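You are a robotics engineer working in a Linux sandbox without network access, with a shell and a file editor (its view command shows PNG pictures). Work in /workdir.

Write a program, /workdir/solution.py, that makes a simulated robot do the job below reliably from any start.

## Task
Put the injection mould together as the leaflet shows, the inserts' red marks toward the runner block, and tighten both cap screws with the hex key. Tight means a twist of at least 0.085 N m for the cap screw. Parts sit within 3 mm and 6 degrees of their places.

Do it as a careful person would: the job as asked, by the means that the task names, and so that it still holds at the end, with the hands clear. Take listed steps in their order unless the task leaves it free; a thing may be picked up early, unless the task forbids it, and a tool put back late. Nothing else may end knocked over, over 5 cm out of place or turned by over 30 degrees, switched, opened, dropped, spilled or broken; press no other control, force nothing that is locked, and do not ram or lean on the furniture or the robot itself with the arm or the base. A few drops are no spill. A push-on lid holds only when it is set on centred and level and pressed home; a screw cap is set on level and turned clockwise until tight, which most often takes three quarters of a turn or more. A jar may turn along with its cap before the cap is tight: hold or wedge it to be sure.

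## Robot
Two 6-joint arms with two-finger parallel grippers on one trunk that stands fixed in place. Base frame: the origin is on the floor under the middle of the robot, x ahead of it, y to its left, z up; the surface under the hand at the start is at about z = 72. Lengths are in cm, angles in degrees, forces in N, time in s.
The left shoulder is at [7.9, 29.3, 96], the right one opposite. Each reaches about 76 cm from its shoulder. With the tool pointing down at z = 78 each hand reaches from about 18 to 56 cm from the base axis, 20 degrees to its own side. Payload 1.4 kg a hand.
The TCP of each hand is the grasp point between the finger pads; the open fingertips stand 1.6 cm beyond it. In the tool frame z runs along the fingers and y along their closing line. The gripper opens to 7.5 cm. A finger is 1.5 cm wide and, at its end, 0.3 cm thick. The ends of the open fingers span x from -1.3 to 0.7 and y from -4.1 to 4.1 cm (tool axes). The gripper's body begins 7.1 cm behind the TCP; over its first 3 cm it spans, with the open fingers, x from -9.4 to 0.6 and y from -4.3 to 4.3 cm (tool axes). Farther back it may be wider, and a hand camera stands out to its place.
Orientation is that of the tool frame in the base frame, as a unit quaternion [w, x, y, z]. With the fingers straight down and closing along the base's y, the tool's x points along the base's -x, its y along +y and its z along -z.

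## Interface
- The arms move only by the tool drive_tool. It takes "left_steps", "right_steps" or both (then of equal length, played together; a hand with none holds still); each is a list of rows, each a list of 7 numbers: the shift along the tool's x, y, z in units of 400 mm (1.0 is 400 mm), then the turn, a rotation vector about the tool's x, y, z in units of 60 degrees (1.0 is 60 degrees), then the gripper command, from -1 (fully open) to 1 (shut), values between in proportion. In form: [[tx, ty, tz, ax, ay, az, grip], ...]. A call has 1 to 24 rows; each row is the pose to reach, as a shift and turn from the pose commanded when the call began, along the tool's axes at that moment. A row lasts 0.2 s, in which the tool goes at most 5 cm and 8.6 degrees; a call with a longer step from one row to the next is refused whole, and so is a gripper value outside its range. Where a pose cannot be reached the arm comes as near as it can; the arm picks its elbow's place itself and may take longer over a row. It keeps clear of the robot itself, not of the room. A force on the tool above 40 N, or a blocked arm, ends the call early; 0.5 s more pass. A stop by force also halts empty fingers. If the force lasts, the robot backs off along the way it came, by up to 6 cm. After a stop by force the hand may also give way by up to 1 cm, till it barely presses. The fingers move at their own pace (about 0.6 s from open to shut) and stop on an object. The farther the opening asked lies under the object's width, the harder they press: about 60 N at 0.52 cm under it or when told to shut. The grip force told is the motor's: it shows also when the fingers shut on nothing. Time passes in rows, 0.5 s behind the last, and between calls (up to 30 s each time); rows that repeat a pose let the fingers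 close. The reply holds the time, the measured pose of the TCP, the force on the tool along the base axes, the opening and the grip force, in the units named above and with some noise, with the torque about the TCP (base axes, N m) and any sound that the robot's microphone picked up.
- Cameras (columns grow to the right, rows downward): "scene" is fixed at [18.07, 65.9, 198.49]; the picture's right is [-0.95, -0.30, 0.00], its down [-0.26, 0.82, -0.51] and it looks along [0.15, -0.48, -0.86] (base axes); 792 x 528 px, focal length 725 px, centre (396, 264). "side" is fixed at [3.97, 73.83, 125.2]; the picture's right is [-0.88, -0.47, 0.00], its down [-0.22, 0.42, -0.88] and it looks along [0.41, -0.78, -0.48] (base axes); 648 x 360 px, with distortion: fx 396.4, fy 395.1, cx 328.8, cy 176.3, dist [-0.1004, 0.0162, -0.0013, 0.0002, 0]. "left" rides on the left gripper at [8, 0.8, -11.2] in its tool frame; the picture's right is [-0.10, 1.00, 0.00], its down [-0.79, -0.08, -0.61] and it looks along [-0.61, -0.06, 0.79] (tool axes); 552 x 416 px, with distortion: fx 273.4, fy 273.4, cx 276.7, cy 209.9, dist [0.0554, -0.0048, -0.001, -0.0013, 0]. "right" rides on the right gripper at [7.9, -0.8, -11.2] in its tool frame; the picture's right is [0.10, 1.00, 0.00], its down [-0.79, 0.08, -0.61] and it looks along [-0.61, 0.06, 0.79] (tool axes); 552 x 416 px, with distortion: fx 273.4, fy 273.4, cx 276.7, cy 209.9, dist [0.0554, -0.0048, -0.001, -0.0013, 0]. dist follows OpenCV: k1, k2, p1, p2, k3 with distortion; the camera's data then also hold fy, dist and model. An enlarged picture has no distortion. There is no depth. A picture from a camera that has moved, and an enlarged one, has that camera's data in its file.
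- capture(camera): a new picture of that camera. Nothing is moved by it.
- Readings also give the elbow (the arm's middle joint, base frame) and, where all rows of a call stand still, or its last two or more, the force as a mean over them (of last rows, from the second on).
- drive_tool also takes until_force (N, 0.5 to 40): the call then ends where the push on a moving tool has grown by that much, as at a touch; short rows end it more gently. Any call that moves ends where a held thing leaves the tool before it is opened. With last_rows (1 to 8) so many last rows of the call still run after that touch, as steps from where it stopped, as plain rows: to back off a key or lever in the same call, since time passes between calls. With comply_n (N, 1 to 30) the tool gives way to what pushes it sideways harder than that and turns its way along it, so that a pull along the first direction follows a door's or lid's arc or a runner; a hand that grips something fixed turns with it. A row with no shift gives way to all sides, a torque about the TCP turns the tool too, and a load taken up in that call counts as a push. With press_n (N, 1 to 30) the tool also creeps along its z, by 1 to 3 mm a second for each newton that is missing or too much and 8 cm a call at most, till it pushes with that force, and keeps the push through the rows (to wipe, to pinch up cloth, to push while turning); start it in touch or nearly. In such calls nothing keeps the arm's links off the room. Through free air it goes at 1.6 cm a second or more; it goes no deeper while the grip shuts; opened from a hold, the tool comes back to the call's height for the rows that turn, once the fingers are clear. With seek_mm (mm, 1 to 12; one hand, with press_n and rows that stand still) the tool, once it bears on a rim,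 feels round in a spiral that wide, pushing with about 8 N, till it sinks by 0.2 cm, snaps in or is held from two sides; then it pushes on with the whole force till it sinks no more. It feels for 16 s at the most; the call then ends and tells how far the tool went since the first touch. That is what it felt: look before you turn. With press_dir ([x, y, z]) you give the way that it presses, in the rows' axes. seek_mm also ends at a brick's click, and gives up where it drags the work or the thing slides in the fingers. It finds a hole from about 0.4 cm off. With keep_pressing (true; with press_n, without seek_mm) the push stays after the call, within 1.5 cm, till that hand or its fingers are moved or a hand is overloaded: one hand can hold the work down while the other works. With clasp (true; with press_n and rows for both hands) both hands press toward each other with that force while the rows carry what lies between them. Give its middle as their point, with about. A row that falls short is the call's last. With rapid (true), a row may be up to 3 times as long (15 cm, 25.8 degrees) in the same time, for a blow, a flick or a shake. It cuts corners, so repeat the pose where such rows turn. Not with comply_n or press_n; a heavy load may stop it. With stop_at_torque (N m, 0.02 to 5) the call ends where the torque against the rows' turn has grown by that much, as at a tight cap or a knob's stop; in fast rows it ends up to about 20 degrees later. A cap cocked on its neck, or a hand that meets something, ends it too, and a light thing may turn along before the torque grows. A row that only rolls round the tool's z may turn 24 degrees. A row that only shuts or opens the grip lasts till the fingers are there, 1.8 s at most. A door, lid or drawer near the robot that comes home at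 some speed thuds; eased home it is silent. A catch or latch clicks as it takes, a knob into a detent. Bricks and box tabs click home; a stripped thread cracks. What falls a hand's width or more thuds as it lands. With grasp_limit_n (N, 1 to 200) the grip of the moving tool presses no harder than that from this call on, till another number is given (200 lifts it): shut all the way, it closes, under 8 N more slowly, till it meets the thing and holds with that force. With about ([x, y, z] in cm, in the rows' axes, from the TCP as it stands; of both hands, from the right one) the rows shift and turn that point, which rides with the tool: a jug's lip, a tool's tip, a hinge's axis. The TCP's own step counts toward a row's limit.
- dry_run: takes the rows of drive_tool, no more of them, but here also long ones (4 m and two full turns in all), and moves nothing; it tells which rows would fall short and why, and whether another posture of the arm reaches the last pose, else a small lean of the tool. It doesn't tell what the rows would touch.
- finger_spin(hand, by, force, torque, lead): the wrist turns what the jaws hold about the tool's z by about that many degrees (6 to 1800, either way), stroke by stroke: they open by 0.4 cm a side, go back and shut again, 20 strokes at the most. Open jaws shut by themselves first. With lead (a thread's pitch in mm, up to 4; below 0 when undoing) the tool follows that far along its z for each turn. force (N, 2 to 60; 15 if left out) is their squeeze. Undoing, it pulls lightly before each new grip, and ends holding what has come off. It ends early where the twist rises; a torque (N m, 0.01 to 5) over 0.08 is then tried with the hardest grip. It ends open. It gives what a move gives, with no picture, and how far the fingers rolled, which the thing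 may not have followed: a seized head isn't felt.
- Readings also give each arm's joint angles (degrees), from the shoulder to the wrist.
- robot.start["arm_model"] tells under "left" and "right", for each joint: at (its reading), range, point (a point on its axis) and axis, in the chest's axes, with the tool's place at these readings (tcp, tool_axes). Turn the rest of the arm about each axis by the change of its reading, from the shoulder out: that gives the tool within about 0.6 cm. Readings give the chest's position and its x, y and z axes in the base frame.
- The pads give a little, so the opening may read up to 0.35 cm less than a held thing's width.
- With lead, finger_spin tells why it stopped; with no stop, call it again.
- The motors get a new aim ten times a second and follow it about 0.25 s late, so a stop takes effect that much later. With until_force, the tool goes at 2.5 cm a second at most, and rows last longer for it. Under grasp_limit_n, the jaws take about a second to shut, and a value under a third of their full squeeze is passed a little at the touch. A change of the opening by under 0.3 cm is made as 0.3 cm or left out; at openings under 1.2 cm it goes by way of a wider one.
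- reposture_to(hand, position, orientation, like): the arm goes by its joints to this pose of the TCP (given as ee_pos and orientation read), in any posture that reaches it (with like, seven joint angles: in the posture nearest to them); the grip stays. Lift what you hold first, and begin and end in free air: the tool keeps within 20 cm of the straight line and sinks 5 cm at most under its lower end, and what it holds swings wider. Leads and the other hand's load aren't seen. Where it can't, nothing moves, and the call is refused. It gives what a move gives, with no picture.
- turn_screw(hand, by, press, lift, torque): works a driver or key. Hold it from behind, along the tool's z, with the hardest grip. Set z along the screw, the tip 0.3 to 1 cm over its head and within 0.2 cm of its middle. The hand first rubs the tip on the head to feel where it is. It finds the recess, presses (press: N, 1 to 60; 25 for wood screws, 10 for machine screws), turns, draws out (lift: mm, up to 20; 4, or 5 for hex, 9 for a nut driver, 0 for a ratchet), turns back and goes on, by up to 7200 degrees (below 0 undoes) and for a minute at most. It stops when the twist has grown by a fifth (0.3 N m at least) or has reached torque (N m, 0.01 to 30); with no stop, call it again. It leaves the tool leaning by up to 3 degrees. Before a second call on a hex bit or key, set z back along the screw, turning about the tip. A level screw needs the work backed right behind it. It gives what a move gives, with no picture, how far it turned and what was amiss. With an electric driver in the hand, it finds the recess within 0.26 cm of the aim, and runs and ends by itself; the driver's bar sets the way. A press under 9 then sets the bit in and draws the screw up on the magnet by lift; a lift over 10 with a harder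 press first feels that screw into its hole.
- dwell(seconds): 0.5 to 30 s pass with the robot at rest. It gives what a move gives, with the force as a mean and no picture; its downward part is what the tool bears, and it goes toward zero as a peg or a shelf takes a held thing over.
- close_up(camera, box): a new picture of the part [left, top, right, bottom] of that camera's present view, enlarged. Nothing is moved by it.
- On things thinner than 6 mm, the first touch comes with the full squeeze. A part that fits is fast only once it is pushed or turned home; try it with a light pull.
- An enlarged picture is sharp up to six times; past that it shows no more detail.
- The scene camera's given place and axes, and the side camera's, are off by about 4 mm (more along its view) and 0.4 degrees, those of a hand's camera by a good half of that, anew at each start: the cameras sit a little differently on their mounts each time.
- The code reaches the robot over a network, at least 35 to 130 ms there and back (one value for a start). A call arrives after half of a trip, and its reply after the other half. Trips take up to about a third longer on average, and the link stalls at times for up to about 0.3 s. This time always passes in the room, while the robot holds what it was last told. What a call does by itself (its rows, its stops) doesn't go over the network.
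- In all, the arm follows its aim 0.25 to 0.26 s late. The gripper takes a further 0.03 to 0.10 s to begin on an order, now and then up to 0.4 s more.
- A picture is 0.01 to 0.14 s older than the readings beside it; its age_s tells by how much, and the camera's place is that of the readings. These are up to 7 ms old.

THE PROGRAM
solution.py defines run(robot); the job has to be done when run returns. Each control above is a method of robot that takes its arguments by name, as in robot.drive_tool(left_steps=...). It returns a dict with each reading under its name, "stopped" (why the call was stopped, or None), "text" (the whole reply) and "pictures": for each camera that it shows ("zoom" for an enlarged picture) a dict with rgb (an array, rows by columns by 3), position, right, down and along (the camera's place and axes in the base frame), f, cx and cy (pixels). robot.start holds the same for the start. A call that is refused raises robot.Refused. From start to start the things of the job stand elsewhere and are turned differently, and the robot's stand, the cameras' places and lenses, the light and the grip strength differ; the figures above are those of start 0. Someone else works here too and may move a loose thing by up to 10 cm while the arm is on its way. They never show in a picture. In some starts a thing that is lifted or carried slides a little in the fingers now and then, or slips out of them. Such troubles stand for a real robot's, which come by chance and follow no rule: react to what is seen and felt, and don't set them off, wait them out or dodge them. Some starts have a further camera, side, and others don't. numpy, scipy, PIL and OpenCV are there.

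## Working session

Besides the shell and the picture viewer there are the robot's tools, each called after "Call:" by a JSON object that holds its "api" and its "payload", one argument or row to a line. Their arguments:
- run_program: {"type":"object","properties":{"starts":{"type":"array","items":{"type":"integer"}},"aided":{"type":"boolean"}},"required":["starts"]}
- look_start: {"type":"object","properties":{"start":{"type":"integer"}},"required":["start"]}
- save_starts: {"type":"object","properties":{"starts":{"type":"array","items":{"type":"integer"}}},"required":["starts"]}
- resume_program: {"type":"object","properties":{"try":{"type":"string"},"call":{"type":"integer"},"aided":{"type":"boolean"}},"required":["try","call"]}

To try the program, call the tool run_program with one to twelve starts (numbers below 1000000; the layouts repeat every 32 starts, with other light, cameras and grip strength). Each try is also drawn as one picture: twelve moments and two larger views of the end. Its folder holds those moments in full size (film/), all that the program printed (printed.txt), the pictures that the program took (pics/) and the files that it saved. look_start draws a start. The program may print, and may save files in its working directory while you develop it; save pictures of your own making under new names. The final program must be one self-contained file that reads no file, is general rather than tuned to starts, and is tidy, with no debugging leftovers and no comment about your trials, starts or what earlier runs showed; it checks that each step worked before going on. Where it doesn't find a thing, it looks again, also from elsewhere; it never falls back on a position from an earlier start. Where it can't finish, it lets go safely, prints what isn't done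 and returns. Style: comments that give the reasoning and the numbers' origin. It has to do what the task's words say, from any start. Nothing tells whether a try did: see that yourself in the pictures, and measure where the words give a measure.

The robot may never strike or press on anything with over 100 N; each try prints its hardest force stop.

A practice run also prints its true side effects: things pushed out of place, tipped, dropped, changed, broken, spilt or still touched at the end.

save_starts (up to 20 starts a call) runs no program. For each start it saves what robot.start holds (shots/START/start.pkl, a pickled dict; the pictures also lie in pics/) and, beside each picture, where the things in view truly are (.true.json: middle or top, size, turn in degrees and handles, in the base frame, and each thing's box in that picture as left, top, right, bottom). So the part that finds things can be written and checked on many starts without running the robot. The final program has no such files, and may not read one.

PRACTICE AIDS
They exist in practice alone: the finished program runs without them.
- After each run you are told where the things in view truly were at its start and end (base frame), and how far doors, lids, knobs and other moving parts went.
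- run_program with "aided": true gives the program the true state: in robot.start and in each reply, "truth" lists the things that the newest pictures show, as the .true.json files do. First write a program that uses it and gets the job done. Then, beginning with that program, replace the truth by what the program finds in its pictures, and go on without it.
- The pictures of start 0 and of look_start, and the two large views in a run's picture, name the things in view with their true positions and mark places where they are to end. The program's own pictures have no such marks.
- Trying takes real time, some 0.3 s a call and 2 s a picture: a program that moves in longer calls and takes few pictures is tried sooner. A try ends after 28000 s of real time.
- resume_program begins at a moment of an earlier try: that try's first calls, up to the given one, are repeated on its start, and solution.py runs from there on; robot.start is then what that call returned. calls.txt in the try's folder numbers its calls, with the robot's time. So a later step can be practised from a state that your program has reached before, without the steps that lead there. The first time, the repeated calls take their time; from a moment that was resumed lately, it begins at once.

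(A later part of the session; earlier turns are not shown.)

```bash
cd /workdir && cat src/00_head.py src/10_geometry.py src/20_shapes.py src/25_kinds.py
```

```text
"""Puts the injection mould together and tightens its two cap screws."""
import functools
import itertools

import cv2
import numpy as np
from scipy.spatial import ConvexHull
from scipy.spatial.transform import Rotation
# ---------------------------------------------------------------- geometry
# Lengths are in cm and angles in degrees. A pose is a 4 x 4 matrix; a twist
# is a shift and a rotation vector, six numbers.

RAD = np.pi / 180
X, Y, Z = np.eye(3)
DOWN = np.diag([-1.0, 1.0, -1.0])   # fingers down, camera toward the robot


def norm(v):
    return float(np.linalg.norm(v))


def unit(v):
    v = np.asarray(v, float)
    return v / (np.linalg.norm(v, axis=-1, keepdims=True) + 1e-12)


def rot(vector):
    return cv2.Rodrigues(np.asarray(vector, float) * RAD)[0]


def rotvec(R):
    skew = np.array([R[2, 1] - R[1, 2], R[0, 2] - R[2, 0], R[1, 0] - R[0, 1]]) / 2
    angle = np.arctan2(norm(skew), (np.trace(R) - 1) / 2)
    return unit(skew) * angle / RAD if angle < 3 else Rotation.from_matrix(R).as_rotvec() / RAD


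def pose(R=None, p=(0, 0, 0)):
    T = np.eye(4)
    T[:3, 3] = p
    if R is not None:
        T[:3, :3] = R
    return T


def shift(*p):
    return pose(None, p if len(p) == 3 else p[0])


def turn(vector):
    return pose(rot(vector))


def inv(T):
    return pose(T[:3, :3].T, -T[:3, :3].T @ T[:3, 3])


def at(T, points):
    return np.asarray(points, float) @ T[:3, :3].T + T[:3, 3]


def from_twist(v):
    return pose(rot(v[3:]), v[:3])


def twist(T):
    return np.r_[T[:3, 3], rotvec(T[:3, :3])]


def carried(covariance, T):
    """The covariance of a twist in one frame, in another frame in which that one lies at T."""
    A = np.kron(np.eye(2), T[:3, :3])
    A[:3, 3:] = np.cross(T[:3, 3], T[:3, :3].T).T * RAD
    return A @ covariance @ A.T


def spread(*sigmas):
    return np.diag(np.array(sigmas, float) ** 2)


def angle_between(a, b):
    return float(np.arctan2(norm(np.cross(a, b)), np.dot(a, b)) / RAD)


def swing(a, b):
    """The least rotation that takes direction a to direction b."""
    axis = np.cross(a, b)
    if norm(axis) < 1e-9:
        axis = np.cross(a, X if abs(a[0]) < 0.9 else Y)
    return rot(unit(axis) * angle_between(a, b))


def turn_about(point, R):
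    return pose(R, point - R @ point)


def heading(v):
    return float(np.arctan2(v[1], v[0]) / RAD)


def wrap(angle, period=360):
    return (angle + period / 2) % period - period / 2


def weights(*sigmas):
    return np.diag(1 / np.array(sigmas, float) ** 2)


def circle(radius, z=0.0, centre=(0, 0), n=12):
    a = np.arange(n) * 2 * np.pi / n
    return np.c_[centre[0] + radius * np.cos(a), centre[1] + radius * np.sin(a), np.full(n, z)]


class Solid:
    """A convex body, kept as its faces (outward normal, offset) and a ball that holds it."""

    def __init__(self, corners):
        self.corners = np.asarray(corners, float)
        self.faces = np.unique(ConvexHull(self.corners).equations.round(5), axis=0)
        self.centre = (self.corners.min(0) + self.corners.max(0)) / 2
        self.radius = np.linalg.norm(self.corners - self.centre, axis=1).max()

    def clearance(self, points):
        """Distance of each point from the body (too small off its edges), below 0 inside."""
        return (points @ self.faces[:, :3].T + self.faces[:, 3]).max(-1)

    def hides(self, points, eye, margin):
        a = points @ self.faces[:, :3].T + self.faces[:, 3] - margin
        b = self.faces[:, :3] @ eye + self.faces[:, 3] - margin
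        t = a / np.where(np.abs(a - b) < 1e-9, 1e-9, a - b)
        enter = np.where((a > 0) & (b <= 0), t, 0).max(1)
        leave = np.where((a <= 0) & (b > 0), t, 1).min(1)
        return (enter < leave) & ~((a > 0) & (b > 0)).any(1)


def box(x, y, z):
    return Solid(list(itertools.product(x, y, z)))


class Crowd:
    """Many solids at their poses, for measuring many points' distances from them at once."""

    def __init__(self, placed):
        faces = [solid.faces @ inv(T) for solid, T in placed]
        self.firsts = np.cumsum([0] + [len(f) for f in faces[:-1]])
        self.faces = np.concatenate(faces).astype(np.float32)

    def clearance(self, points):
        beyond = self.faces[:, :3] @ points.T.astype(np.float32) + self.faces[:, 3:]
        return np.maximum.reduceat(beyond, self.firsts).min(0)


class Shape:
    """What a camera can see of a thing: sample points along its edges, the sides
    of its round parts, and the solids that hide other things or are in a hand's way.

    An edge point has a tangent, an outward direction, and a shade: 1 where the
    inner side is known to be the darker, -1 the lighter, 0 where light decides.
    """

    def __init__(self):
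        self.edges = np.zeros((0, 11))
        self.rods = []
        self.solids = []

    def add(self, points, tangents, outward, shade, step):
        n = len(points)
        self.edges = np.r_[self.edges, np.c_[points, np.broadcast_to(tangents, (n, 3)),
                                             np.broadcast_to(outward, (n, 3)),
                                             np.full(n, shade), np.full(n, step)]]
        return self

    def line(self, a, b, outward, shade=0):
        a, b = np.asarray(a, float), np.asarray(b, float)
        n = max(2, int(norm(b - a) / 0.07))
        points = a + np.outer((np.arange(n) + 1) / (n + 1), b - a)
        return self.add(points, unit(b - a), outward, shade, norm(b - a) / n)

    def outline(self, corners, shade=0):
        corners = np.asarray(corners, float)
        for a, b in zip(corners, np.roll(corners, -1, 0)):
            away, along = (a + b) / 2 - corners.mean(0), unit(b - a)
            self.line(a, b, unit(away - along * (away @ along)), shade)
        return self

    def rectangle(self, x, y, z, shade=0):
        return self.outline([(x[0], y[0], z), (x[1], y[0], z), (x[1], y[1], z), (x[0], y[1], z)], shade)

    def rim(self, radius, z, centre=(0, 0), shade=1):
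        n = int(np.clip(radius * 110, 24, 120))
        outward = circle(1.0, n=n)
        return self.add(circle(radius, z, centre, n), np.cross(Z, outward), outward, shade,
                        2 * np.pi * radius / n)

    def block(self, x, y, z, all_edges=False, solid=True, shade=0):
        self.rectangle(x, y, z[1], shade)
        if all_edges:
            self.rectangle(x, y, z[0])
            for a, b in itertools.product(x, y):
                self.line((a, b, z[0]), (a, b, z[1]), unit([a - np.mean(x), b - np.mean(y), 0]))
        if solid:
            self.solids.append(box(x, y, z))
        return self

    def rod(self, radius, a, b, shade=0, solid=True):
        a, b = np.asarray(a, float), np.asarray(b, float)
        self.rods.append((radius, a, b, shade))
        if solid:
            section = circle(radius) @ swing(Z, unit(b - a)).T
            self.solids.append(Solid(np.r_[section + a, section + b]))
        return self

    def seen_from(self, eye):
        """All edge points, with the outlines that the round parts show to this eye."""
        sides = Shape()
        for radius, a, b, shade in self.rods:
            axis = unit(b - a)
            toward = eye - a - axis * ((eye - a) @ axis)
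            c = radius / max(norm(toward), radius * 1.01)
            for side in (-1, 1):
                outward = c * unit(toward) + side * np.sqrt(1 - c * c) * np.cross(axis, unit(toward))
                sides.line(a + radius * outward, b + radius * outward, outward, shade)
        return np.r_[self.edges, sides.edges]


class Body:
    """A shape at a pose. It hides what lies behind it or within the margin of its outline."""

    def __init__(self, shape, T, margin=0.08):
        self.shape, self.T, self.margin = shape, T, margin
        self.seen = 0          # edge points that were in view in the last fit
        self.match = 0.0       # the share of them that lay on an edge of the picture
# ---------------------------------------------------------------- the things
# The station's frame has its origin on the mat under the middle of the bolster, y along
# the bolster (to the robot's left) and z up. Sizes were measured in enlarged pictures.
# A part's own frame has its origin in the middle of the face that goes down in the mould.

TABLE = -0.8                 # the mat is this thick
MAT_X, MAT_Y = (-16.0, 16.9), (-43.0, 43.0)
BOLSTER_TOP, POCKET_FLOOR, INSERT_TOP, PLATE_TOP = 2.8, 1.6, 4.0, 5.4
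PILLAR_HOLES = [(x, y) for x in (1.6, -1.6) for y in (-9.0, 9.0)]
CORE_HOLES = [(x, y) for x in (0.85, -0.85) for y in (-4.3, 4.3)]
SCREW_HOLES = [(0.0, -7.0), (0.0, 7.0)]
PIN_RACK_HOLES = [(2.0, 25.1 + 3.6 * k) for k in range(5)]
PILLAR_RACK_HOLES = [(9.5, 25.5 + 4.5 * k) for k in range(4)]
SCREW_RACK_HOLES = [(-7.5, -22.17), (-7.5, -26.0)]
PIN_RACK_TOP, PILLAR_RACK_TOP, SCREW_RACK_TOP = 1.4, 2.18, 2.56
HOLE_FLOOR = 0.4             # of the holes in the racks and in the bolster


def span(half, middle=0.0):
    return middle - half, middle + half


def mat_shape():
    shape = Shape().block(MAT_X, MAT_Y, (TABLE, 0), all_edges=True)
    shape.solids.append(box(span(60), span(90), (TABLE - 5, TABLE)))
    return shape


def racks_shape():
    shape = Shape()
    for x, y, top in [((0.7, 3.3), (23.3, 41.3), PIN_RACK_TOP), ((8.0, 11.0), (23.5, 41.0), PILLAR_RACK_TOP),
                      ((-9.1, -5.9), (-32.7, -20.36), SCREW_RACK_TOP),
                      ((-1.65, 3.55), (-34.52, -32.52), 1.32), ((-1.65, 0.73), (-27.0, -26.0), 1.32)]:
        shape.block(x, y, (0, top), all_edges=True, shade=-1)
    for centre in PIN_RACK_HOLES:
        shape.rim(0.455, PIN_RACK_TOP, centre)
    for centre in SCREW_RACK_HOLES:
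        shape.rim(0.35, SCREW_RACK_TOP, centre)
    return shape


def bolster_shape():
    shape = Shape().block(span(4.5), span(11.5), (0, BOLSTER_TOP), all_edges=True, solid=False)
    for centre in PILLAR_HOLES:
        shape.rim(0.615, BOLSTER_TOP, centre)
    for centre in SCREW_HOLES:
        shape.rim(0.3, BOLSTER_TOP, centre)
    for y in (span(2.14, -3.6), span(1.14), span(2.14, 3.6)):
        shape.rectangle(span(2.14), y, BOLSTER_TOP)
    shape.rim(0.415, POCKET_FLOOR)
    # The floor, and the walls round and between the pockets.
    shape.solids += [box(span(4.5), span(11.5), (0, POCKET_FLOOR))]
    for side in (-1, 1):
        for x, y in [((2.14 * side, 4.5 * side), span(11.5)), (span(2.14), (5.74 * side, 11.5 * side)),
                     (span(2.14), (1.14 * side, 1.46 * side))]:
            shape.solids.append(box(x, y, (POCKET_FLOOR, BOLSTER_TOP)))
    return shape


def pin_shape(radius, length, chamfer, shade):
    shape = Shape().rod(radius, (0, 0, chamfer), (0, 0, length - chamfer), shade)
    for z, inward in ((0, chamfer), (length, -chamfer)):
        shape.rim(radius - chamfer, z, shade=0).rim(radius, z + inward, shade=0)
    return shape


def insert_shape():
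    """The red marks lie on the side toward -x."""
    shape = Shape().block(span(2.1), span(2.1), (0, 2.4), all_edges=True)
    for side in (-1, 1):
        shape.rim(0.42, 2.2, (0.7, 0.85 * side), shade=0)
        shape.rectangle((-2.07, -1.72), (0.4 * side, 1.6 * side), 2.4)
    shape.solids = [box(span(2.1), span(2.1), (0, 2.2)), box((-2.1, -1.7), span(2.1), (0, 2.4))]
    return shape


def runner_shape():
    shape = Shape().block(span(1.1), span(2.1), (0, 2.4), all_edges=True)
    return shape.rim(0.48, 2.4).rim(0.48, 0)


def plate_shape():
    shape = Shape().block(span(2.8), span(10.5), (0, 1.4), all_edges=True)
    for radius, centres in ((0.65, PILLAR_HOLES), (0.475, CORE_HOLES), (0.335, SCREW_HOLES), (0.615, [(0, 0)])):
        for centre in centres:
            shape.rim(radius, 1.4, centre, shade=0)
    return shape


def screw_shape():
    shape = Shape().rod(0.28, (0, 0, 0.1), (0, 0, 3.1), 1).rod(0.5, (0, 0, 3.1), (0, 0, 3.66), 1)
    return shape.rim(0.22, 0).rim(0.5, 3.1).rim(0.47, 3.7)


def bush_shape():
    shape = Shape().rod(0.6, (0, 0, 0.1), (0, 0, 1.4)).rod(1.3, (0, 0, 1.4), (0, 0, 2.68))
    for radius, z in ((0.5, 0), (1.3, 1.4), (1.3, 2.68), (1.18, 2.8), (0.67, 2.8)):
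        shape.rim(radius, z, shade=0)
    return shape


def ring_shape():
    shape = Shape().rod(2.4, (0, 0, 0), (0, 0, 1.1), 1, solid=False)
    shape.rim(2.4, 0).rim(2.4, 1.1).rim(1.33, 0, shade=-1).rim(1.33, 1.1, shade=0)
    inner, outer = circle(1.36), circle(2.4)
    for k in range(12):
        wedge = np.r_[inner[[k - 1, k]], outer[[k - 1, k]]]
        shape.solids.append(Solid(np.r_[wedge, wedge + 1.1 * Z]))
    return shape


KEY_LENGTH, KEY_ARM = 9.26, 3.34      # to the middle of the bend, from either end


def key_shape():
    """The long arm stands on the origin; the short one points along +x."""
    shape = Shape().rod(0.27, (0, 0, 0), (0, 0, KEY_LENGTH - 0.7), 1)
    shape.rod(0.27, (0.7, 0, KEY_LENGTH), (KEY_ARM, 0, KEY_LENGTH), 1).rim(0.27, 0)
    section = circle(0.27, n=6)[:, [2, 1, 0]] + (KEY_ARM, 0, KEY_LENGTH)
    shape.outline(section, 1).solids.append(box((-0.2, 0.7), span(0.25), (KEY_LENGTH - 0.7, KEY_LENGTH + 0.2)))
    return shape


# One finger in the tool's axes: (x, z) round its face, and its thickness there.
FINGER_TIP = [(0.6, 1.6, 0.3), (-0.5, 1.6, 0.3), (-1.4, 0.7, 0.45), (-2.66, -1.13, 0.77), (0.6, -1.13, 0.77)]
FINGER_ROOT = [(0.6, -1.13, 0.77), (-2.66, -1.13, 0.77), (-5.1, -3.5, 1.75), (-7, -4.5, 2.2), (0.6, -6.1, 2.9), (-7, -6.1, 2.4)]


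@functools.lru_cache(None)
def hand_shape(opening):
    """The fingers at an opening, and the gripper's body as far as the hand's camera sees it."""
    shape = Shape()
    for side in (-1, 1):
        def point(x, z, thickness=0.0):
            return x, side * (opening / 2 + thickness), z
        for piece in (FINGER_TIP, FINGER_ROOT):
            shape.solids.append(Solid([point(*p) for p in piece] + [point(*p[:2]) for p in piece]))
        outer = [point(0.58, 1.4, 0.33), point(0.6, -1.13, 0.77), point(0.6, -3.5, 1.75)]
        inner = [point(0.4, 1.61), point(-0.5, 1.61), point(-1.39, 0.7), point(-3.05, -1.7)]
        for points, outward in ((outer, side * Y), (inner, -side * Y)):
                shape.line(a, b, outward, 1)
        shape.line(point(0.58, 1.6, 0.03), point(0.58, 1.6, 0.2), Z, 1)
    shape.solids += [box((-9.4, 0.9), span(5.5), (-10, -5.3))]
    return shape
# ---------------------------------------------------------------- how each kind is held and laid down

class Grasp:
    """A tool pose G in a part's frame: the point `pad` of the tool meets the part's axis at
    `height`. A lean above 0 lowers the gripper's body, one below 0 its camera. Cost weighs
    the grasp in a plan, and `mould` is what is added for fitting the part with it."""

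    def __init__(self, width, height, pad=(0, 0, 1.1), yaw=0, lean=0, cost=0.0, mould=None, about=np.eye(4)):
        self.G = about @ pose(rot(yaw * Z) @ rot(lean * Y) @ DOWN, height * Z) @ inv(shift(pad))
        self.width, self.cost = width, cost
        self.mould = (lean / 14) ** 2 if mould is None else mould


NEVER = 1e3


class Kind:
    """Turns are the moves that leave the part as it was; rests the ways in which it can be laid down."""

    def __init__(self, name, shape, turns, grasps, rests=(np.eye(4),), squeeze=30):
        self.name, self.shape, self.grasps, self.rests, self.squeeze = name, shape, grasps, rests, squeeze
        self.turns = np.array(turns)
        self.round = len(turns) > 4
        corners = np.concatenate([s.corners for s in shape.solids])
        self.points = np.r_[corners[::1 + len(corners) // 50], shape.edges[::30, :3]]
        self.middle = (corners.min(0) + corners.max(0)) / 2
        self.radius = np.linalg.norm(corners - self.middle, axis=1).max()


def about_axis(count):
    return [turn(360 * k / count * Z) for k in range(count)]


def lying(radius, length, slope=0.0):
    """A rod laid down, its foot toward +x."""
    return shift(0, 0, radius) @ turn((slope - 90) * Y) @ shift(0, 0, -length / 2)


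def rod_grasps(radius, length, top):
    """Top is the height at which a rod is held that is to be stood up. The hand can lean 50
    degrees toward the camera's side and 40 the other way before it meets the table: together a
    quarter turn. The fingers' front corners then reach to 0.1 cm over the table."""
    width, reach = 2 * radius, radius - 0.1
    corner = (0.6 - 0.77 * reach, 0, 1.6 - 0.64 * reach)
    return [Grasp(width, top, corner, lean=40, cost=1, mould=4)] + \
           [Grasp(width, length * 0.6 if top > 3 else length / 2, (0, 0, 1.6 - reach), lean=lean, mould=NEVER) for lean in (90, -90)]


def pin_kind(name, radius, length, chamfer, shade, depth):
    """Depth is how far the fingers reach down a pin that stands."""
    standing = [Grasp(2 * radius, length - depth + 0.5, lean=lean) for lean in (0, 12, 25, -15, -30, -45)]
    flip = turn_about(length / 2 * Z, rot(180 * Y))
    return Kind(name, pin_shape(radius, length, chamfer, shade), about_axis(24) + [flip @ S for S in about_axis(24)],
                standing + rod_grasps(radius, length, length - 0.45), [np.eye(4), lying(radius, length)])


def block_grasps(widths, yaws, mould=0.0):
    """From above, with the fingertips clear of the bolster when the block is home; and
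    slantwise over an edge, to turn it over."""
    grasps = [Grasp(widths[yaw // 90 % 2], 1.9, yaw=yaw, lean=lean, mould=(lean / 10) ** 2 + mould * (yaw // 90 % 2))
              for yaw in yaws for lean in (0, 15, -15, -30)]
    for yaw, lean in itertools.product(yaws, (40, 130, -140, -50)):
        across = widths[1 - yaw // 90 % 2] / 2
        edge = np.sign(np.sin(lean * RAD)) * (across - 0.6), 0, 1.2 + 0.6 * np.sign(np.cos(lean * RAD))
        grasps.append(Grasp(widths[yaw // 90 % 2], 0, lean=lean, cost=1, mould=NEVER, about=turn(yaw * Z) @ shift(edge)))
    return grasps


def block_rests(half_x):
    on_side = [shift(0, 0, half_x) @ turn(90 * way * Y) @ shift(0, 0, -1.2) for way in (1, -1)]
    return [np.eye(4)] + on_side


LEANS = (0, 15, -15, -28, -40)
BRASS = pin_kind("brass sprue pin", 0.4, 3.4, 0.1, 0, 1.0)
CORE = pin_kind("core pin", 0.4, 2.6, 0.1, 1, 1.0)
PILLAR = pin_kind("guide pillar", 0.6, 5.6, 0.12, 0, 1.8)
RUNNER = Kind("runner block", runner_shape(), about_axis(2), block_grasps((4.2, 2.2), (0, 90)), block_rests(1.1), 40)
# In the mould the runner block leaves no room for a finger on the red side.
INSERT = Kind("cavity insert", insert_shape(), about_axis(1), block_grasps((4.2, 4.2), (0, 90, 180, 270), NEVER),
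              block_rests(2.1), 40)
PLATE = Kind("mould plate", plate_shape(), about_axis(2),
             [Grasp(5.6, 0.75 + abs(lean) / 200, yaw=90, lean=lean) for lean in LEANS], squeeze=200)
SCREW = Kind("cap screw", screw_shape(), about_axis(24),
             rod_grasps(0.5, 3.7, 3.4) + [Grasp(1.0, 3.4, (0, 0, 1.35), lean=lean) for lean in (0, 15, -15)],
             [lying(0.39, 3.7, -4)])
BUSH = Kind("sprue bush", bush_shape(), about_axis(24), [Grasp(2.6, 2.2, lean=lean) for lean in LEANS], [], 40)
RING = Kind("locating ring", ring_shape(), about_axis(24),
            [Grasp(4.8, 0.7 + abs(lean) / 200, lean=lean) for lean in LEANS], squeeze=40)


class Part(Body):
    """T is None while it isn't known where the part is; doubt is T's covariance."""

    def __init__(self, kind, T=None):
        super().__init__(kind.shape, T)
        self.kind, self.doubt = kind, spread(0.1, 0.1, 0.05, 1, 1, 1)
        self.fitted = False

    def middle(self):
        return at(self.T, self.kind.middle)

    def points(self):
        return at(self.T, self.kind.points)
```

```bash
cd /workdir && cat src/30_vision.py src/40_arm.py
```

```text
# ---------------------------------------------------------------- fitting shapes to a picture

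class View:
    """A picture with its lens and the camera's pose T (x right, y down, z along the view)."""

    def __init__(self, picture, T=None):
        self.rgb = np.ascontiguousarray(picture["rgb"])
        self.height, self.width = self.rgb.shape[:2]
        self.f = np.array([picture["f"], picture.get("fy", picture["f"])], float)
        self.centre = np.array([picture["cx"], picture["cy"]], float) - 0.5   # to pixel indices
        self.dist = np.array(picture.get("dist", [0] * 5), float)
        self.T = given_pose(picture) if T is None else T
        self.smooth = cv2.GaussianBlur(self.rgb.astype(np.float32), (0, 0), 0.7)
        grey = self.rgb[::2].mean(2, dtype=np.float32)
        self.grain = 0.3 + 0.6 * float(np.median(np.abs(grey[:, 2:] - grey[:, :-2])))
        self.hiders = []       # bodies that ride with the camera, posed in its axes

    def pixels(self, local):
        x, y = (local[:, :2] / np.maximum(local[:, 2:], 0.5)).T
        k1, k2, p1, p2, _ = self.dist
        r2 = x * x + y * y
        gain = 1 + np.minimum(r2, 3) * (k1 + k2 * np.minimum(r2, 3))
        return np.c_[x * gain + 2 * p1 * x * y + p2 * (r2 + 2 * x * x),
                     y * gain + p1 * (r2 + 2 * y * y) + 2 * p2 * x * y] * self.f + self.centre

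    def project(self, points):
        return self.pixels(at(inv(self.T), np.atleast_2d(points)))

    def inside(self, uv, border=0):
        return ((uv > border) & (uv < np.array([self.width, self.height]) - 1 - border)).all(-1)

    def rays(self, uv):
        K = np.array([[self.f[0], 0, self.centre[0]], [0, self.f[1], self.centre[1]], [0, 0, 1]])
        flat = cv2.undistortPoints(np.asarray(uv, float).reshape(-1, 1, 2), K, self.dist).reshape(-1, 2)
        return unit(np.c_[flat, np.ones(len(flat))] @ self.T[:3, :3].T)

    def on_level(self, uv, z):
        """Where the rays through these pixels meet the level z."""
        rays = self.rays(uv)
        return self.T[:3, 3] + rays * ((z - self.T[2, 3]) / np.minimum(rays[:, 2], -0.02))[:, None]

    def scale(self, point):
        """Pixels per cm at a point."""
        return self.f[0] / max(at(inv(self.T), point)[2], 1.0)

    def hidden(self, points, bodies, own=None):
        """Which points are hidden behind bodies, or behind what rides with the camera."""
        hidden = np.zeros(len(points), bool)
        placed = [(b, b.T) for b in bodies] + [(b, self.T @ b.T) for b in self.hiders]
        rays = unit(points - self.T[:3, 3])
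        for body, T in placed:
            margin = -0.025 if body is own else body.margin
            back = inv(T)
            for solid in body.shape.solids:
                centre = at(T, solid.centre) - self.T[:3, 3]
                near = ~hidden & (centre @ centre - (rays @ centre) ** 2 < (solid.radius + abs(margin)) ** 2)
                if near.any():
                    hidden[near] = solid.hides(at(back, points[near]), at(back, self.T[:3, 3]), margin)
        return hidden

    def sample(self, uv, image=None):
        uv = uv.astype(np.float32)
        return cv2.remap(self.smooth if image is None else image, uv[..., 0], uv[..., 1],
                         cv2.INTER_LINEAR, borderMode=cv2.BORDER_REPLICATE)


def given_pose(picture):
    axes = np.array([picture["right"], picture["down"], picture["along"]], float).T
    u, _, vt = np.linalg.svd(axes)
    return pose(u @ vt, picture["position"])


class Outline:
    """The edge points of one body that a view shows, some four pixels apart."""

    def __init__(self, view, body, others, most=450):
        self.view, self.body = view, body
        self.edges = body.shape.seen_from(at(inv(body.T), view.T[:3, 3]))
        self.locate()
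        keep = view.inside(self.uv, 3) & (self.local[:, 2] > 1)
        spacing = max(4.0, self.length[keep].sum() / (1.5 * most))
        travelled = np.floor(np.cumsum(np.where(keep, np.minimum(self.length, spacing), 0)) / spacing)
        keep &= np.diff(travelled, prepend=-1) > 0
        self.edges = self.edges[keep]
        if len(self.edges):
            self.edges = self.edges[~view.hidden(at(body.T, self.edges[:, :3]), [body] + others, body)]
        self.locate()

    def locate(self):
        view, E = self.view, self.edges
        self.T = inv(view.T) @ self.body.T
        self.local = at(self.T, E[:, :3])
        self.uv = view.pixels(self.local)
        along = (view.pixels(self.local + 0.01 * E[:, 3:6] @ self.T[:3, :3].T) - self.uv) * 100
        out = view.pixels(self.local + 0.01 * E[:, 6:9] @ self.T[:3, :3].T) - self.uv
        self.length = np.linalg.norm(along, axis=1) * E[:, 10]
        self.along = unit(along)
        self.normal = np.c_[self.along[:, 1], -self.along[:, 0]]
        self.normal *= np.where((self.normal * out).sum(1) < 0, -1, 1)[:, None]
        self.origin, self.direction = self.uv, self.normal

    def search(self, reach):
        """Finds the picture's edges across each point, to a fraction of a pixel."""
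        self.locate()
        steps = np.arange(-reach - 2, reach + 3)
        grid = self.uv[:, None] + steps[:, None] * self.normal[:, None]
        profile = sum(self.view.sample(grid + k * self.along[:, None]) for k in (-1.3, 0, 1.3)) / 3
        slope = (profile[:, 2:] - profile[:, :-2]) / 2
        size = np.sqrt((slope ** 2).mean(2))
        left, mid, right = size[:, :-2], size[:, 1:-1], size[:, 2:]
        self.offsets = steps[2:-2] + 0.5 * (left - right) / np.minimum(left - 2 * mid + right, -1e-6)
        # Shadows and reflections change slowly; a true edge stands out of the grain
        # and is a few per cent of the brightness at least.
        floor = 0.8 * self.view.grain + 0.012 * profile[:, 2:-2].mean(2)
        self.strength = np.where((mid >= left) & (mid > right), np.clip(1 - floor / (mid + 1e-6), 0, 1), 0)
        self.strength *= np.where(slope[:, 1:-1].sum(2) * self.edges[:, 9:10] < 0, 0.1, 1)

    def residuals(self, width):
        """Distance (pixels) of each point to its likeliest edge, and the trust in it."""
        self.T = inv(self.view.T) @ self.body.T
        self.local = at(self.T, self.edges[:, :3])
        moved = ((self.view.pixels(self.local) - self.origin) * self.direction).sum(1)
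        gaps = self.offsets - moved[:, None]
        trust = self.strength / (1 + (gaps / width) ** 2) ** 2
        best = (np.arange(len(gaps)), trust.argmax(1))
        return gaps[best], trust[best]

    def slopes(self):
        """How a twist of the camera, and one of the body, moves each point across its edge."""
        x, y, z = self.local.T
        nx, ny = (self.direction * self.view.f).T
        g = np.c_[nx / z, ny / z, -(nx * x + ny * y) / z ** 2]
        own = g @ self.T[:3, :3]
        return -np.c_[g, np.cross(self.local, g) * RAD], np.c_[own, np.cross(self.edges[:, :3], own) * RAD]


def edge_response(view, level):
    """The picture's slopes at 1 / level of its size, each cut to a length of about one."""
    small = cv2.resize(view.smooth, None, fx=1 / level, fy=1 / level, interpolation=cv2.INTER_AREA)
    small = cv2.GaussianBlur(np.log(small + 25), (0, 0), 0.8)
    gx, gy = (cv2.Sobel(small, cv2.CV_32F, *d, scale=1 / 8) for d in ((1, 0), (0, 1)))
    channel = (gx * gx + gy * gy).argmax(2)[..., None]
    g = np.dstack([np.take_along_axis(d, channel, 2) for d in (gx, gy)])
    return g / (np.linalg.norm(g, axis=2, keepdims=True) + 0.03)


def best_shift(view, outlines, reach, response=None):
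    """The shift in the picture, up to reach pixels, that lays the outlines best on
    its edges, and the mean response there."""
    level = int(np.clip(round(reach / 12), 1, 4))
    response = edge_response(view, level) if response is None else response
    every = max(1, sum(len(o.uv) for o in outlines) // 250)
    uv, normal, shade = (np.concatenate(v)[::every] for v in zip(*[(o.uv, o.normal, o.edges[:, 9]) for o in outlines]))
    if len(uv) < 6:
        return np.zeros(2), 0.0
    n = int(reach / level) + 1
    padded = np.pad(response, ((n + 1, n + 1), (n + 1, n + 1), (0, 0)))
    total = np.zeros((2 * n + 1, 2 * n + 1), np.float32)
    for (u, v), direction, sign in zip(np.round((uv + 0.5) / level + 0.5).astype(int), normal.astype(np.float32), shade):
        across = padded[v:v + 2 * n + 1, u:u + 2 * n + 1] @ direction
        total += (np.abs(across) if sign == 0 else np.maximum(across * sign, 0)) ** 2
    grid = np.arange(-n, n + 1)
    v, u = np.unravel_index((total * (1 - 0.12 * np.add.outer(grid ** 2, grid ** 2) / n ** 2)).argmax(), total.shape)
    return np.array([u - n, v - n], float) * level, float(total[v, u]) / len(uv)


def fit(view, bodies, mover, expected, tie, others=(), reach=8):
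    """Moves the mover (the view, or the one body) till the bodies' edges lie on the picture's.
    Tie is the inverse covariance of its expected pose; others only hide things. Returns what
    the picture alone says of that pose, as an inverse covariance."""
    for distance in [d for d in (reach, reach // 2) if d > 4] + [4, 3]:
        if distance in (reach, 4):
            outlines = [Outline(view, b, [o for o in list(bodies) + list(others) if o is not b]) for b in bodies]
            outlines = [o for o in outlines if len(o.edges)]
        for outline in outlines:
            outline.search(distance)
        for width in np.geomspace(0.7 * distance, max(0.8, 0.25 * distance), 4):
            H, g = np.zeros((6, 6)), -tie @ twist(inv(expected) @ mover.T)
            for outline in outlines:
                gaps, trust = outline.residuals(width)
                J = outline.slopes()[0 if mover is view else 1]
                # Neighbours along an edge err together: each counts as a pixel off.
                trusted = J.T * trust / max(1.0, 0.5 * width) ** 2
                H += trusted @ J
                g += trusted @ gaps
            mover.T = mover.T @ from_twist(np.linalg.solve(H + tie, g))
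    for body in bodies:
        body.seen, body.match = 0, 0.0
    for outline in outlines:
        gaps, trust = outline.residuals(3.0)
        outline.good = (np.abs(gaps) < 1.3) & (trust > 0.25)
        outline.body.seen, outline.body.match = len(gaps), float(outline.good.mean())
    view.outlines = outlines
    return H


def align(view, bodies, covariance, others, camera=False):
    """Fits the camera (with camera=True) to bodies of known place, or else the one body
    given, from a guess that is uncertain by this covariance. Returns the number of edge
    points that found their edge, their share, and what the picture tells of the camera."""
    mover = view if camera else bodies[0]
    outlines = [Outline(view, b, [o for o in bodies + others if o is not b]) for b in bodies]
    outlines = [o for o in outlines if len(o.edges)]
    if sum(len(o.edges) for o in outlines) < 10:
        return 0, 0.0, None
    J = np.concatenate([o.slopes()[0 if camera else 1] for o in outlines])
    reach = 4 + 2.5 * np.sqrt(((J @ covariance) * J).sum(1).max())     # pixels, two and a half sigmas
    expected, tie = mover.T, np.linalg.inv(covariance)
    if reach > 10:
        gaps = np.concatenate([o.normal for o in outlines]) @ best_shift(view, outlines, min(reach, 140))[0]
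        mover.T = expected @ from_twist(np.linalg.solve(J.T @ J / 20 + tie, J.T @ gaps / 20))
    information = fit(view, bodies, mover, expected, tie, others, int(min(reach, 14)))
    good = sum(b.seen * b.match for b in bodies)
    return good, good / max(1, sum(b.seen for b in bodies)), information
# ---------------------------------------------------------------- one arm

# The chain of robot.start["arm_model"] in closed form. Joints: 0 turns the shoulder,
# 1 and 2 lift upper arm and forearm, 3 and 4 pitch and yaw the wrist, 5 rolls the hand.
UPPER_ARM, FOREARM, FOREARM_RISE, WRIST_DROP = 26.4, 24.5, 6.0, 7.4
TCP_FROM_WRIST = pose(DOWN, (-4.4, 0, -16.63))
JOINT_AXES = (2, 1, 1, 1, 0, 2)
LOWEST = np.array([-120, -60, 19, -86, -86, -116.0])    # the elbow is straight at 14
HIGHEST = np.array([120, 110, 170, 86, 86, 116.0])

# Friction keeps a sliding joint this far (degrees) behind its aim. A joint at rest is
# moved finely by a jerk of one row: it goes JERK_GAIN of what that exceeds JERK_FLOOR by.
FRICTION = np.array([0.5, 1.45, 1.0, 1.4, 1.2, 1.0])
JERK_FLOOR = np.array([0.7, 2.1, 1.4, 1.7, 1.6, 1.15])
JERK_GAIN = np.array([0.3, 0.35, 0.5, 0.35, 0.22, 0.35])
ROW_UNITS = np.array([40, 40, 40, 60, 60, 60.0])
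# What the arm's fitted errors leave unexplained (cm, degrees), and the way over which it changes.
LOCAL_ERROR, LOCAL_RANGE = np.array([0.12] * 3 + [0.25] * 3), 25.0


def links(side, q):
    """The frames of the six links and of the tool, in the base frame."""
    offsets = [(6, 30 * side, 96), (2, 0, 0), (0, 0, UPPER_ARM), (FOREARM, 0, FOREARM_RISE), (0, 0, -WRIST_DROP), (0, 0, 0)]
    frames = [np.eye(4)]
    for axis, angle, offset in zip(JOINT_AXES, q - (0, 0, 90, 90, 0, 0), offsets):
        frames.append(frames[-1] @ pose(rot(angle * np.eye(3)[axis]), offset))
    return frames[1:] + [frames[-1] @ TCP_FROM_WRIST]


def joints_for(side, T):
    """The joint angles, elbow up, for tool poses in the base frame; nan out of reach."""
    wrist = T @ inv(TCP_FROM_WRIST)
    R, (x, y, z) = wrist[..., :3, :3], np.moveaxis(wrist[..., :3, 3] - (6, 30 * side, 96), -1, 0)
    swivel = np.arctan2(y, x)
    c, s = np.cos(swivel)[..., None], np.sin(swivel)[..., None]
    ahead, across = c * R[..., 0, :] + s * R[..., 1, :], c * R[..., 1, :] - s * R[..., 0, :]
    pitch = np.arctan2(ahead[..., 2], R[..., 2, 2])
    x, z = np.hypot(x, y) - 2 + WRIST_DROP * np.sin(pitch), z + WRIST_DROP * np.cos(pitch)
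    forearm = np.hypot(FOREARM, FOREARM_RISE)
    c = (x * x + z * z - UPPER_ARM ** 2 - forearm ** 2) / (2 * UPPER_ARM * forearm)
    bend = np.arccos(np.where(np.abs(c) <= 1, c, np.nan))
    lift = np.arctan2(x, z) - np.arctan2(forearm * np.sin(bend), UPPER_ARM + forearm * c)
    elbow = bend + np.arctan2(FOREARM_RISE, FOREARM)
    return np.stack([swivel, lift, elbow, pitch + np.pi - lift - elbow, np.arcsin(np.clip(-across[..., 2], -1, 1)),
                     np.arctan2(across[..., 0], across[..., 1])], -1) / RAD


def leeway(q):
    """Degrees to the nearest joint's limit, below 0 where a pose is out of reach."""
    return np.nan_to_num(np.minimum(q - LOWEST, HIGHEST - q).min(-1), nan=-90)


def slopes(function, size):
    """How each of a function's arguments twists the pose that it returns."""
    back = inv(function(np.zeros(size)))
    return np.array([twist(back @ function(step)) / 0.01 for step in 0.01 * np.eye(size)]).T


class Arm:
    """Drives one arm, and keeps track of where its tool truly is in the station's frame.

    The motors' readings are some degrees off. A Kalman filter, fed by the hand's camera,
    holds the robot's place at the station, an offset for each joint, and a local remainder.
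    """

    def __init__(self, robot, name):
        self.robot, self.name, self.side = robot, name, 1 if name == "left" else -1
        self.read(robot.start)
        self.mount = inv(self.flange(self.q)) @ given_pose(robot.start["pictures"][name])
        self.base, self.offsets, self.local = np.eye(4), np.zeros(6), np.zeros(6)
        self.doubt = np.diag(np.r_[2, 2, 0.4, 0.6, 0.6, 1.5, 1, 1.5, 2, 3, 3, 3.5, LOCAL_ERROR] ** 2)
        self.seen_at = self.q
        self.aim, self.grip = None, -1.0
        self.floor = np.array([JERK_FLOOR, JERK_FLOOR])     # for jerks down and up; learnt in use
        self.held, self.grasp = None, None                  # a part, and its pose in the tool's frame

    # ---- where the arm is

    def read(self, reply):
        self.reply = reply
        angles, side = reply[self.name + "_joint angles"], self.side
        q = np.array([-side * angles[0], angles[1], angles[3], angles[4], side * (angles[5] - 90), side * angles[6]])
        # The angles come in tenths of a degree; the TCP's reading is finer.
        T = self.flange(q)
        J = T[:3, :3] @ slopes(lambda d: self.flange(q + d), 6)[:3]
        gap = np.array(reply[self.name + "_ee_pos"]) - T[:3, 3]
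        self.q = q + J.T @ np.linalg.solve(J @ J.T + 0.15 * np.eye(3), gap)
        self.opening = reply[self.name + "_opening"]

    def flange(self, q):
        """The tool's pose as the robot reckons it."""
        return links(self.side, q)[-1]

    def tool(self, q=None, change=np.zeros(18)):
        """The tool's true pose, now or at other readings."""
        q = self.q if q is None else q
        shoulder = shift(6, 30 * self.side, 96)
        base = self.base @ shoulder @ from_twist(change[:6]) @ inv(shoulder)
        return base @ self.flange(q + self.offsets + change[6:12]) @ from_twist(self.local + change[12:])

    def joints(self, T):
        """The readings at which the tool truly is at T (one pose or many)."""
        return joints_for(self.side, inv(self.base) @ T @ inv(from_twist(self.local))) - self.offsets

    def camera(self):
        return self.tool() @ self.mount

    def camera_doubt(self):
        """The covariance of the camera's pose, and how the filter's state moves that pose."""
        moved = twist(inv(self.flange(self.seen_at)) @ self.flange(self.q))
        fade = np.exp(-(norm(moved[:3]) + 0.25 * norm(moved[3:])) / LOCAL_RANGE)
        self.seen_at = self.q
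        self.local = self.local * fade
        scale = np.r_[np.ones(12), np.full(6, fade)]
        self.doubt = self.doubt * np.outer(scale, scale)
        self.doubt[12:, 12:] += np.diag(LOCAL_ERROR ** 2) * (1.01 - fade ** 2)
        H = slopes(lambda change: self.tool(change=change) @ self.mount, 18)
        return H @ self.doubt @ H.T, H

    def correct(self, seen, information, covariance, H):
        """Takes in a camera pose that was fitted with this covariance as its tie."""
        gain = self.doubt @ H.T @ np.linalg.inv(covariance)
        change = gain @ twist(inv(self.camera()) @ seen)
        after = np.linalg.inv(np.linalg.inv(covariance) + information / 2)
        self.doubt = self.doubt - gain @ (covariance - after) @ gain.T
        shoulder = shift(6, 30 * self.side, 96)
        self.base = self.base @ shoulder @ from_twist(change[:6]) @ inv(shoulder)
        self.offsets = self.offsets + change[6:12]
        self.local = twist(inv(self.base @ self.flange(self.q + self.offsets)) @ seen @ inv(self.mount))

    # ---- driving

    def call(self, control, **arguments):
        """One of the robot's own routines; afterwards its aim is no longer known."""
        self.read(getattr(self.robot, control)(**arguments))
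        self.aim = None
        return self.reply

    def relax(self):
        """Sets the aim to where the arm stands. Rows count from the aim, so it has to be known."""
        T, aim = self.flange(self.q), self.q
        x, y, z, w = Rotation.from_matrix(T[:3, :3]).as_quat().tolist()
        self.call("reposture_to", hand=self.name, position=T[:3, 3].tolist(), orientation=[w, x, y, z],
                  like=self.reply[self.name + "_joint angles"])
        self.aim = aim

    def drive(self, aims, **options):
        """Plays joint aims, a row each, or more where a step is too long. False if it was stopped."""
        if self.aim is None:
            self.relax()
        limit = (3 if options.get("rapid") else 1) * np.array([4.7, 8.2])
        rows = [self.aim]
        for aim in aims:
            step = twist(inv(self.flange(rows[-1])) @ self.flange(aim))
            parts = int(max(norm(step[:3]) / limit[0], norm(step[3:]) / limit[1])) + 1
            rows += list(np.linspace(rows[-1], aim, parts + 1)[1:])
        for k in range(1, len(rows), 24):
            back = inv(self.flange(self.aim))
            steps = [[*(twist(back @ self.flange(q)) / ROW_UNITS).tolist(), self.grip] for q in rows[k:k + 24]]
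            self.read(self.robot.drive_tool(**{self.name + "_steps": steps}, **options))
            self.aim = rows[k:k + 24][-1]
            if self.reply["stopped"]:
                self.aim = None
                return False
        return True

    def follow(self, path, **options):
        """Goes along a path of joint angles, each joint's aim ahead by its friction."""
        path = np.array([self.q] + list(path))
        way = np.sign(np.diff(path, axis=0)) * (np.abs(path - path[0]).max(0) > 0.1)
        aims = path[1:] + way * FRICTION
        return self.drive([*aims, aims[-1], path[-1]], **options)

    def line(self, T, step):
        """Joint angles along the straight line to T, a step (cm) apart."""
        begin = self.tool()
        change = twist(inv(begin) @ T)
        n = int(max(norm(change[:3]), norm(change[3:]) / 4) / step) + 1
        return self.joints(np.array([begin @ from_twist(change * k / n) for k in range(1, n + 1)]))

    def jerk(self, change, rest=0.0):
        """Moves the joints by about so much. Rest is added to the aim that they are left with."""
        before = self.q
        up, used = (change > 0).astype(int), np.abs(change) > 0.012
        size = (self.floor[up, range(6)] + np.minimum(np.abs(change), 0.45) / JERK_GAIN) * used * np.sign(change)
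        self.drive([before + size, before + change + rest], rapid=True)
        return size, self.q - before

    def settle(self, T, point=(0, 0, 1.5), within=0.03, degrees=0.5, tries=10):
        """Brings a point of the tool to where it is at T, and the tool's axes nearly so."""
        tip = shift(point)
        tolerance = np.array([within] * 3 + [degrees] * 3)
        for _ in range(tries):
            error = twist(inv(self.tool() @ tip) @ T @ tip) / tolerance
            if max(norm(error[:3]), norm(error[3:])) < 1:
                return True
            J = slopes(lambda d: self.tool(self.q + d) @ tip, 6) / tolerance[:, None]
            # The wrist's joints make the finest steps, so they are preferred.
            change = np.linalg.solve(J.T @ J + weights(0.4, 0.4, 0.3, 1, 1, 1), J.T @ error)
            size, moved = self.jerk(change)
            short = (np.minimum(np.abs(change), 0.45) - moved * np.sign(change)) / JERK_GAIN
            short += 0.1 * (np.abs(moved) < 0.015)
            self.floor[(change > 0).astype(int), range(6)] += 0.5 * np.clip(short, -0.6, 0.6) * (size != 0)
        return False

    def set_grip(self, opening, **options):
        self.grip = float(np.clip(1 - opening / 3.75, -1, 1))
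        if self.aim is None:
            self.relax()
        return self.drive([self.aim], **options)

    # ---- looking

    def picture(self, points=None, border=1.0):
        """A picture of the hand's camera, enlarged round some points if they are given."""
        if points is None:
            picture = self.robot.capture(camera=self.name)["pictures"][self.name]
        else:
            whole = View(self.robot.start["pictures"][self.name], self.camera())
            uv, size = whole.project(points), np.array([whole.width, whole.height])
            extent = uv.max(0) - uv.min(0) + 2 * border * whole.scale(np.mean(points, 0))
            half = size / 2 * np.clip((extent / size).max(), 1 / 6, 1)
            middle = np.clip((uv.max(0) + uv.min(0)) / 2, half, size - half)
            corners = np.r_[middle - half, middle + half].round().astype(int).tolist()
            picture = self.robot.close_up(camera=self.name, box=corners)["pictures"]["zoom"]
        view = View(picture, self.camera())
        view.hiders = [Body(hand_shape(round(self.opening, 1)), inv(self.mount), margin=0.12)]
        return view
```

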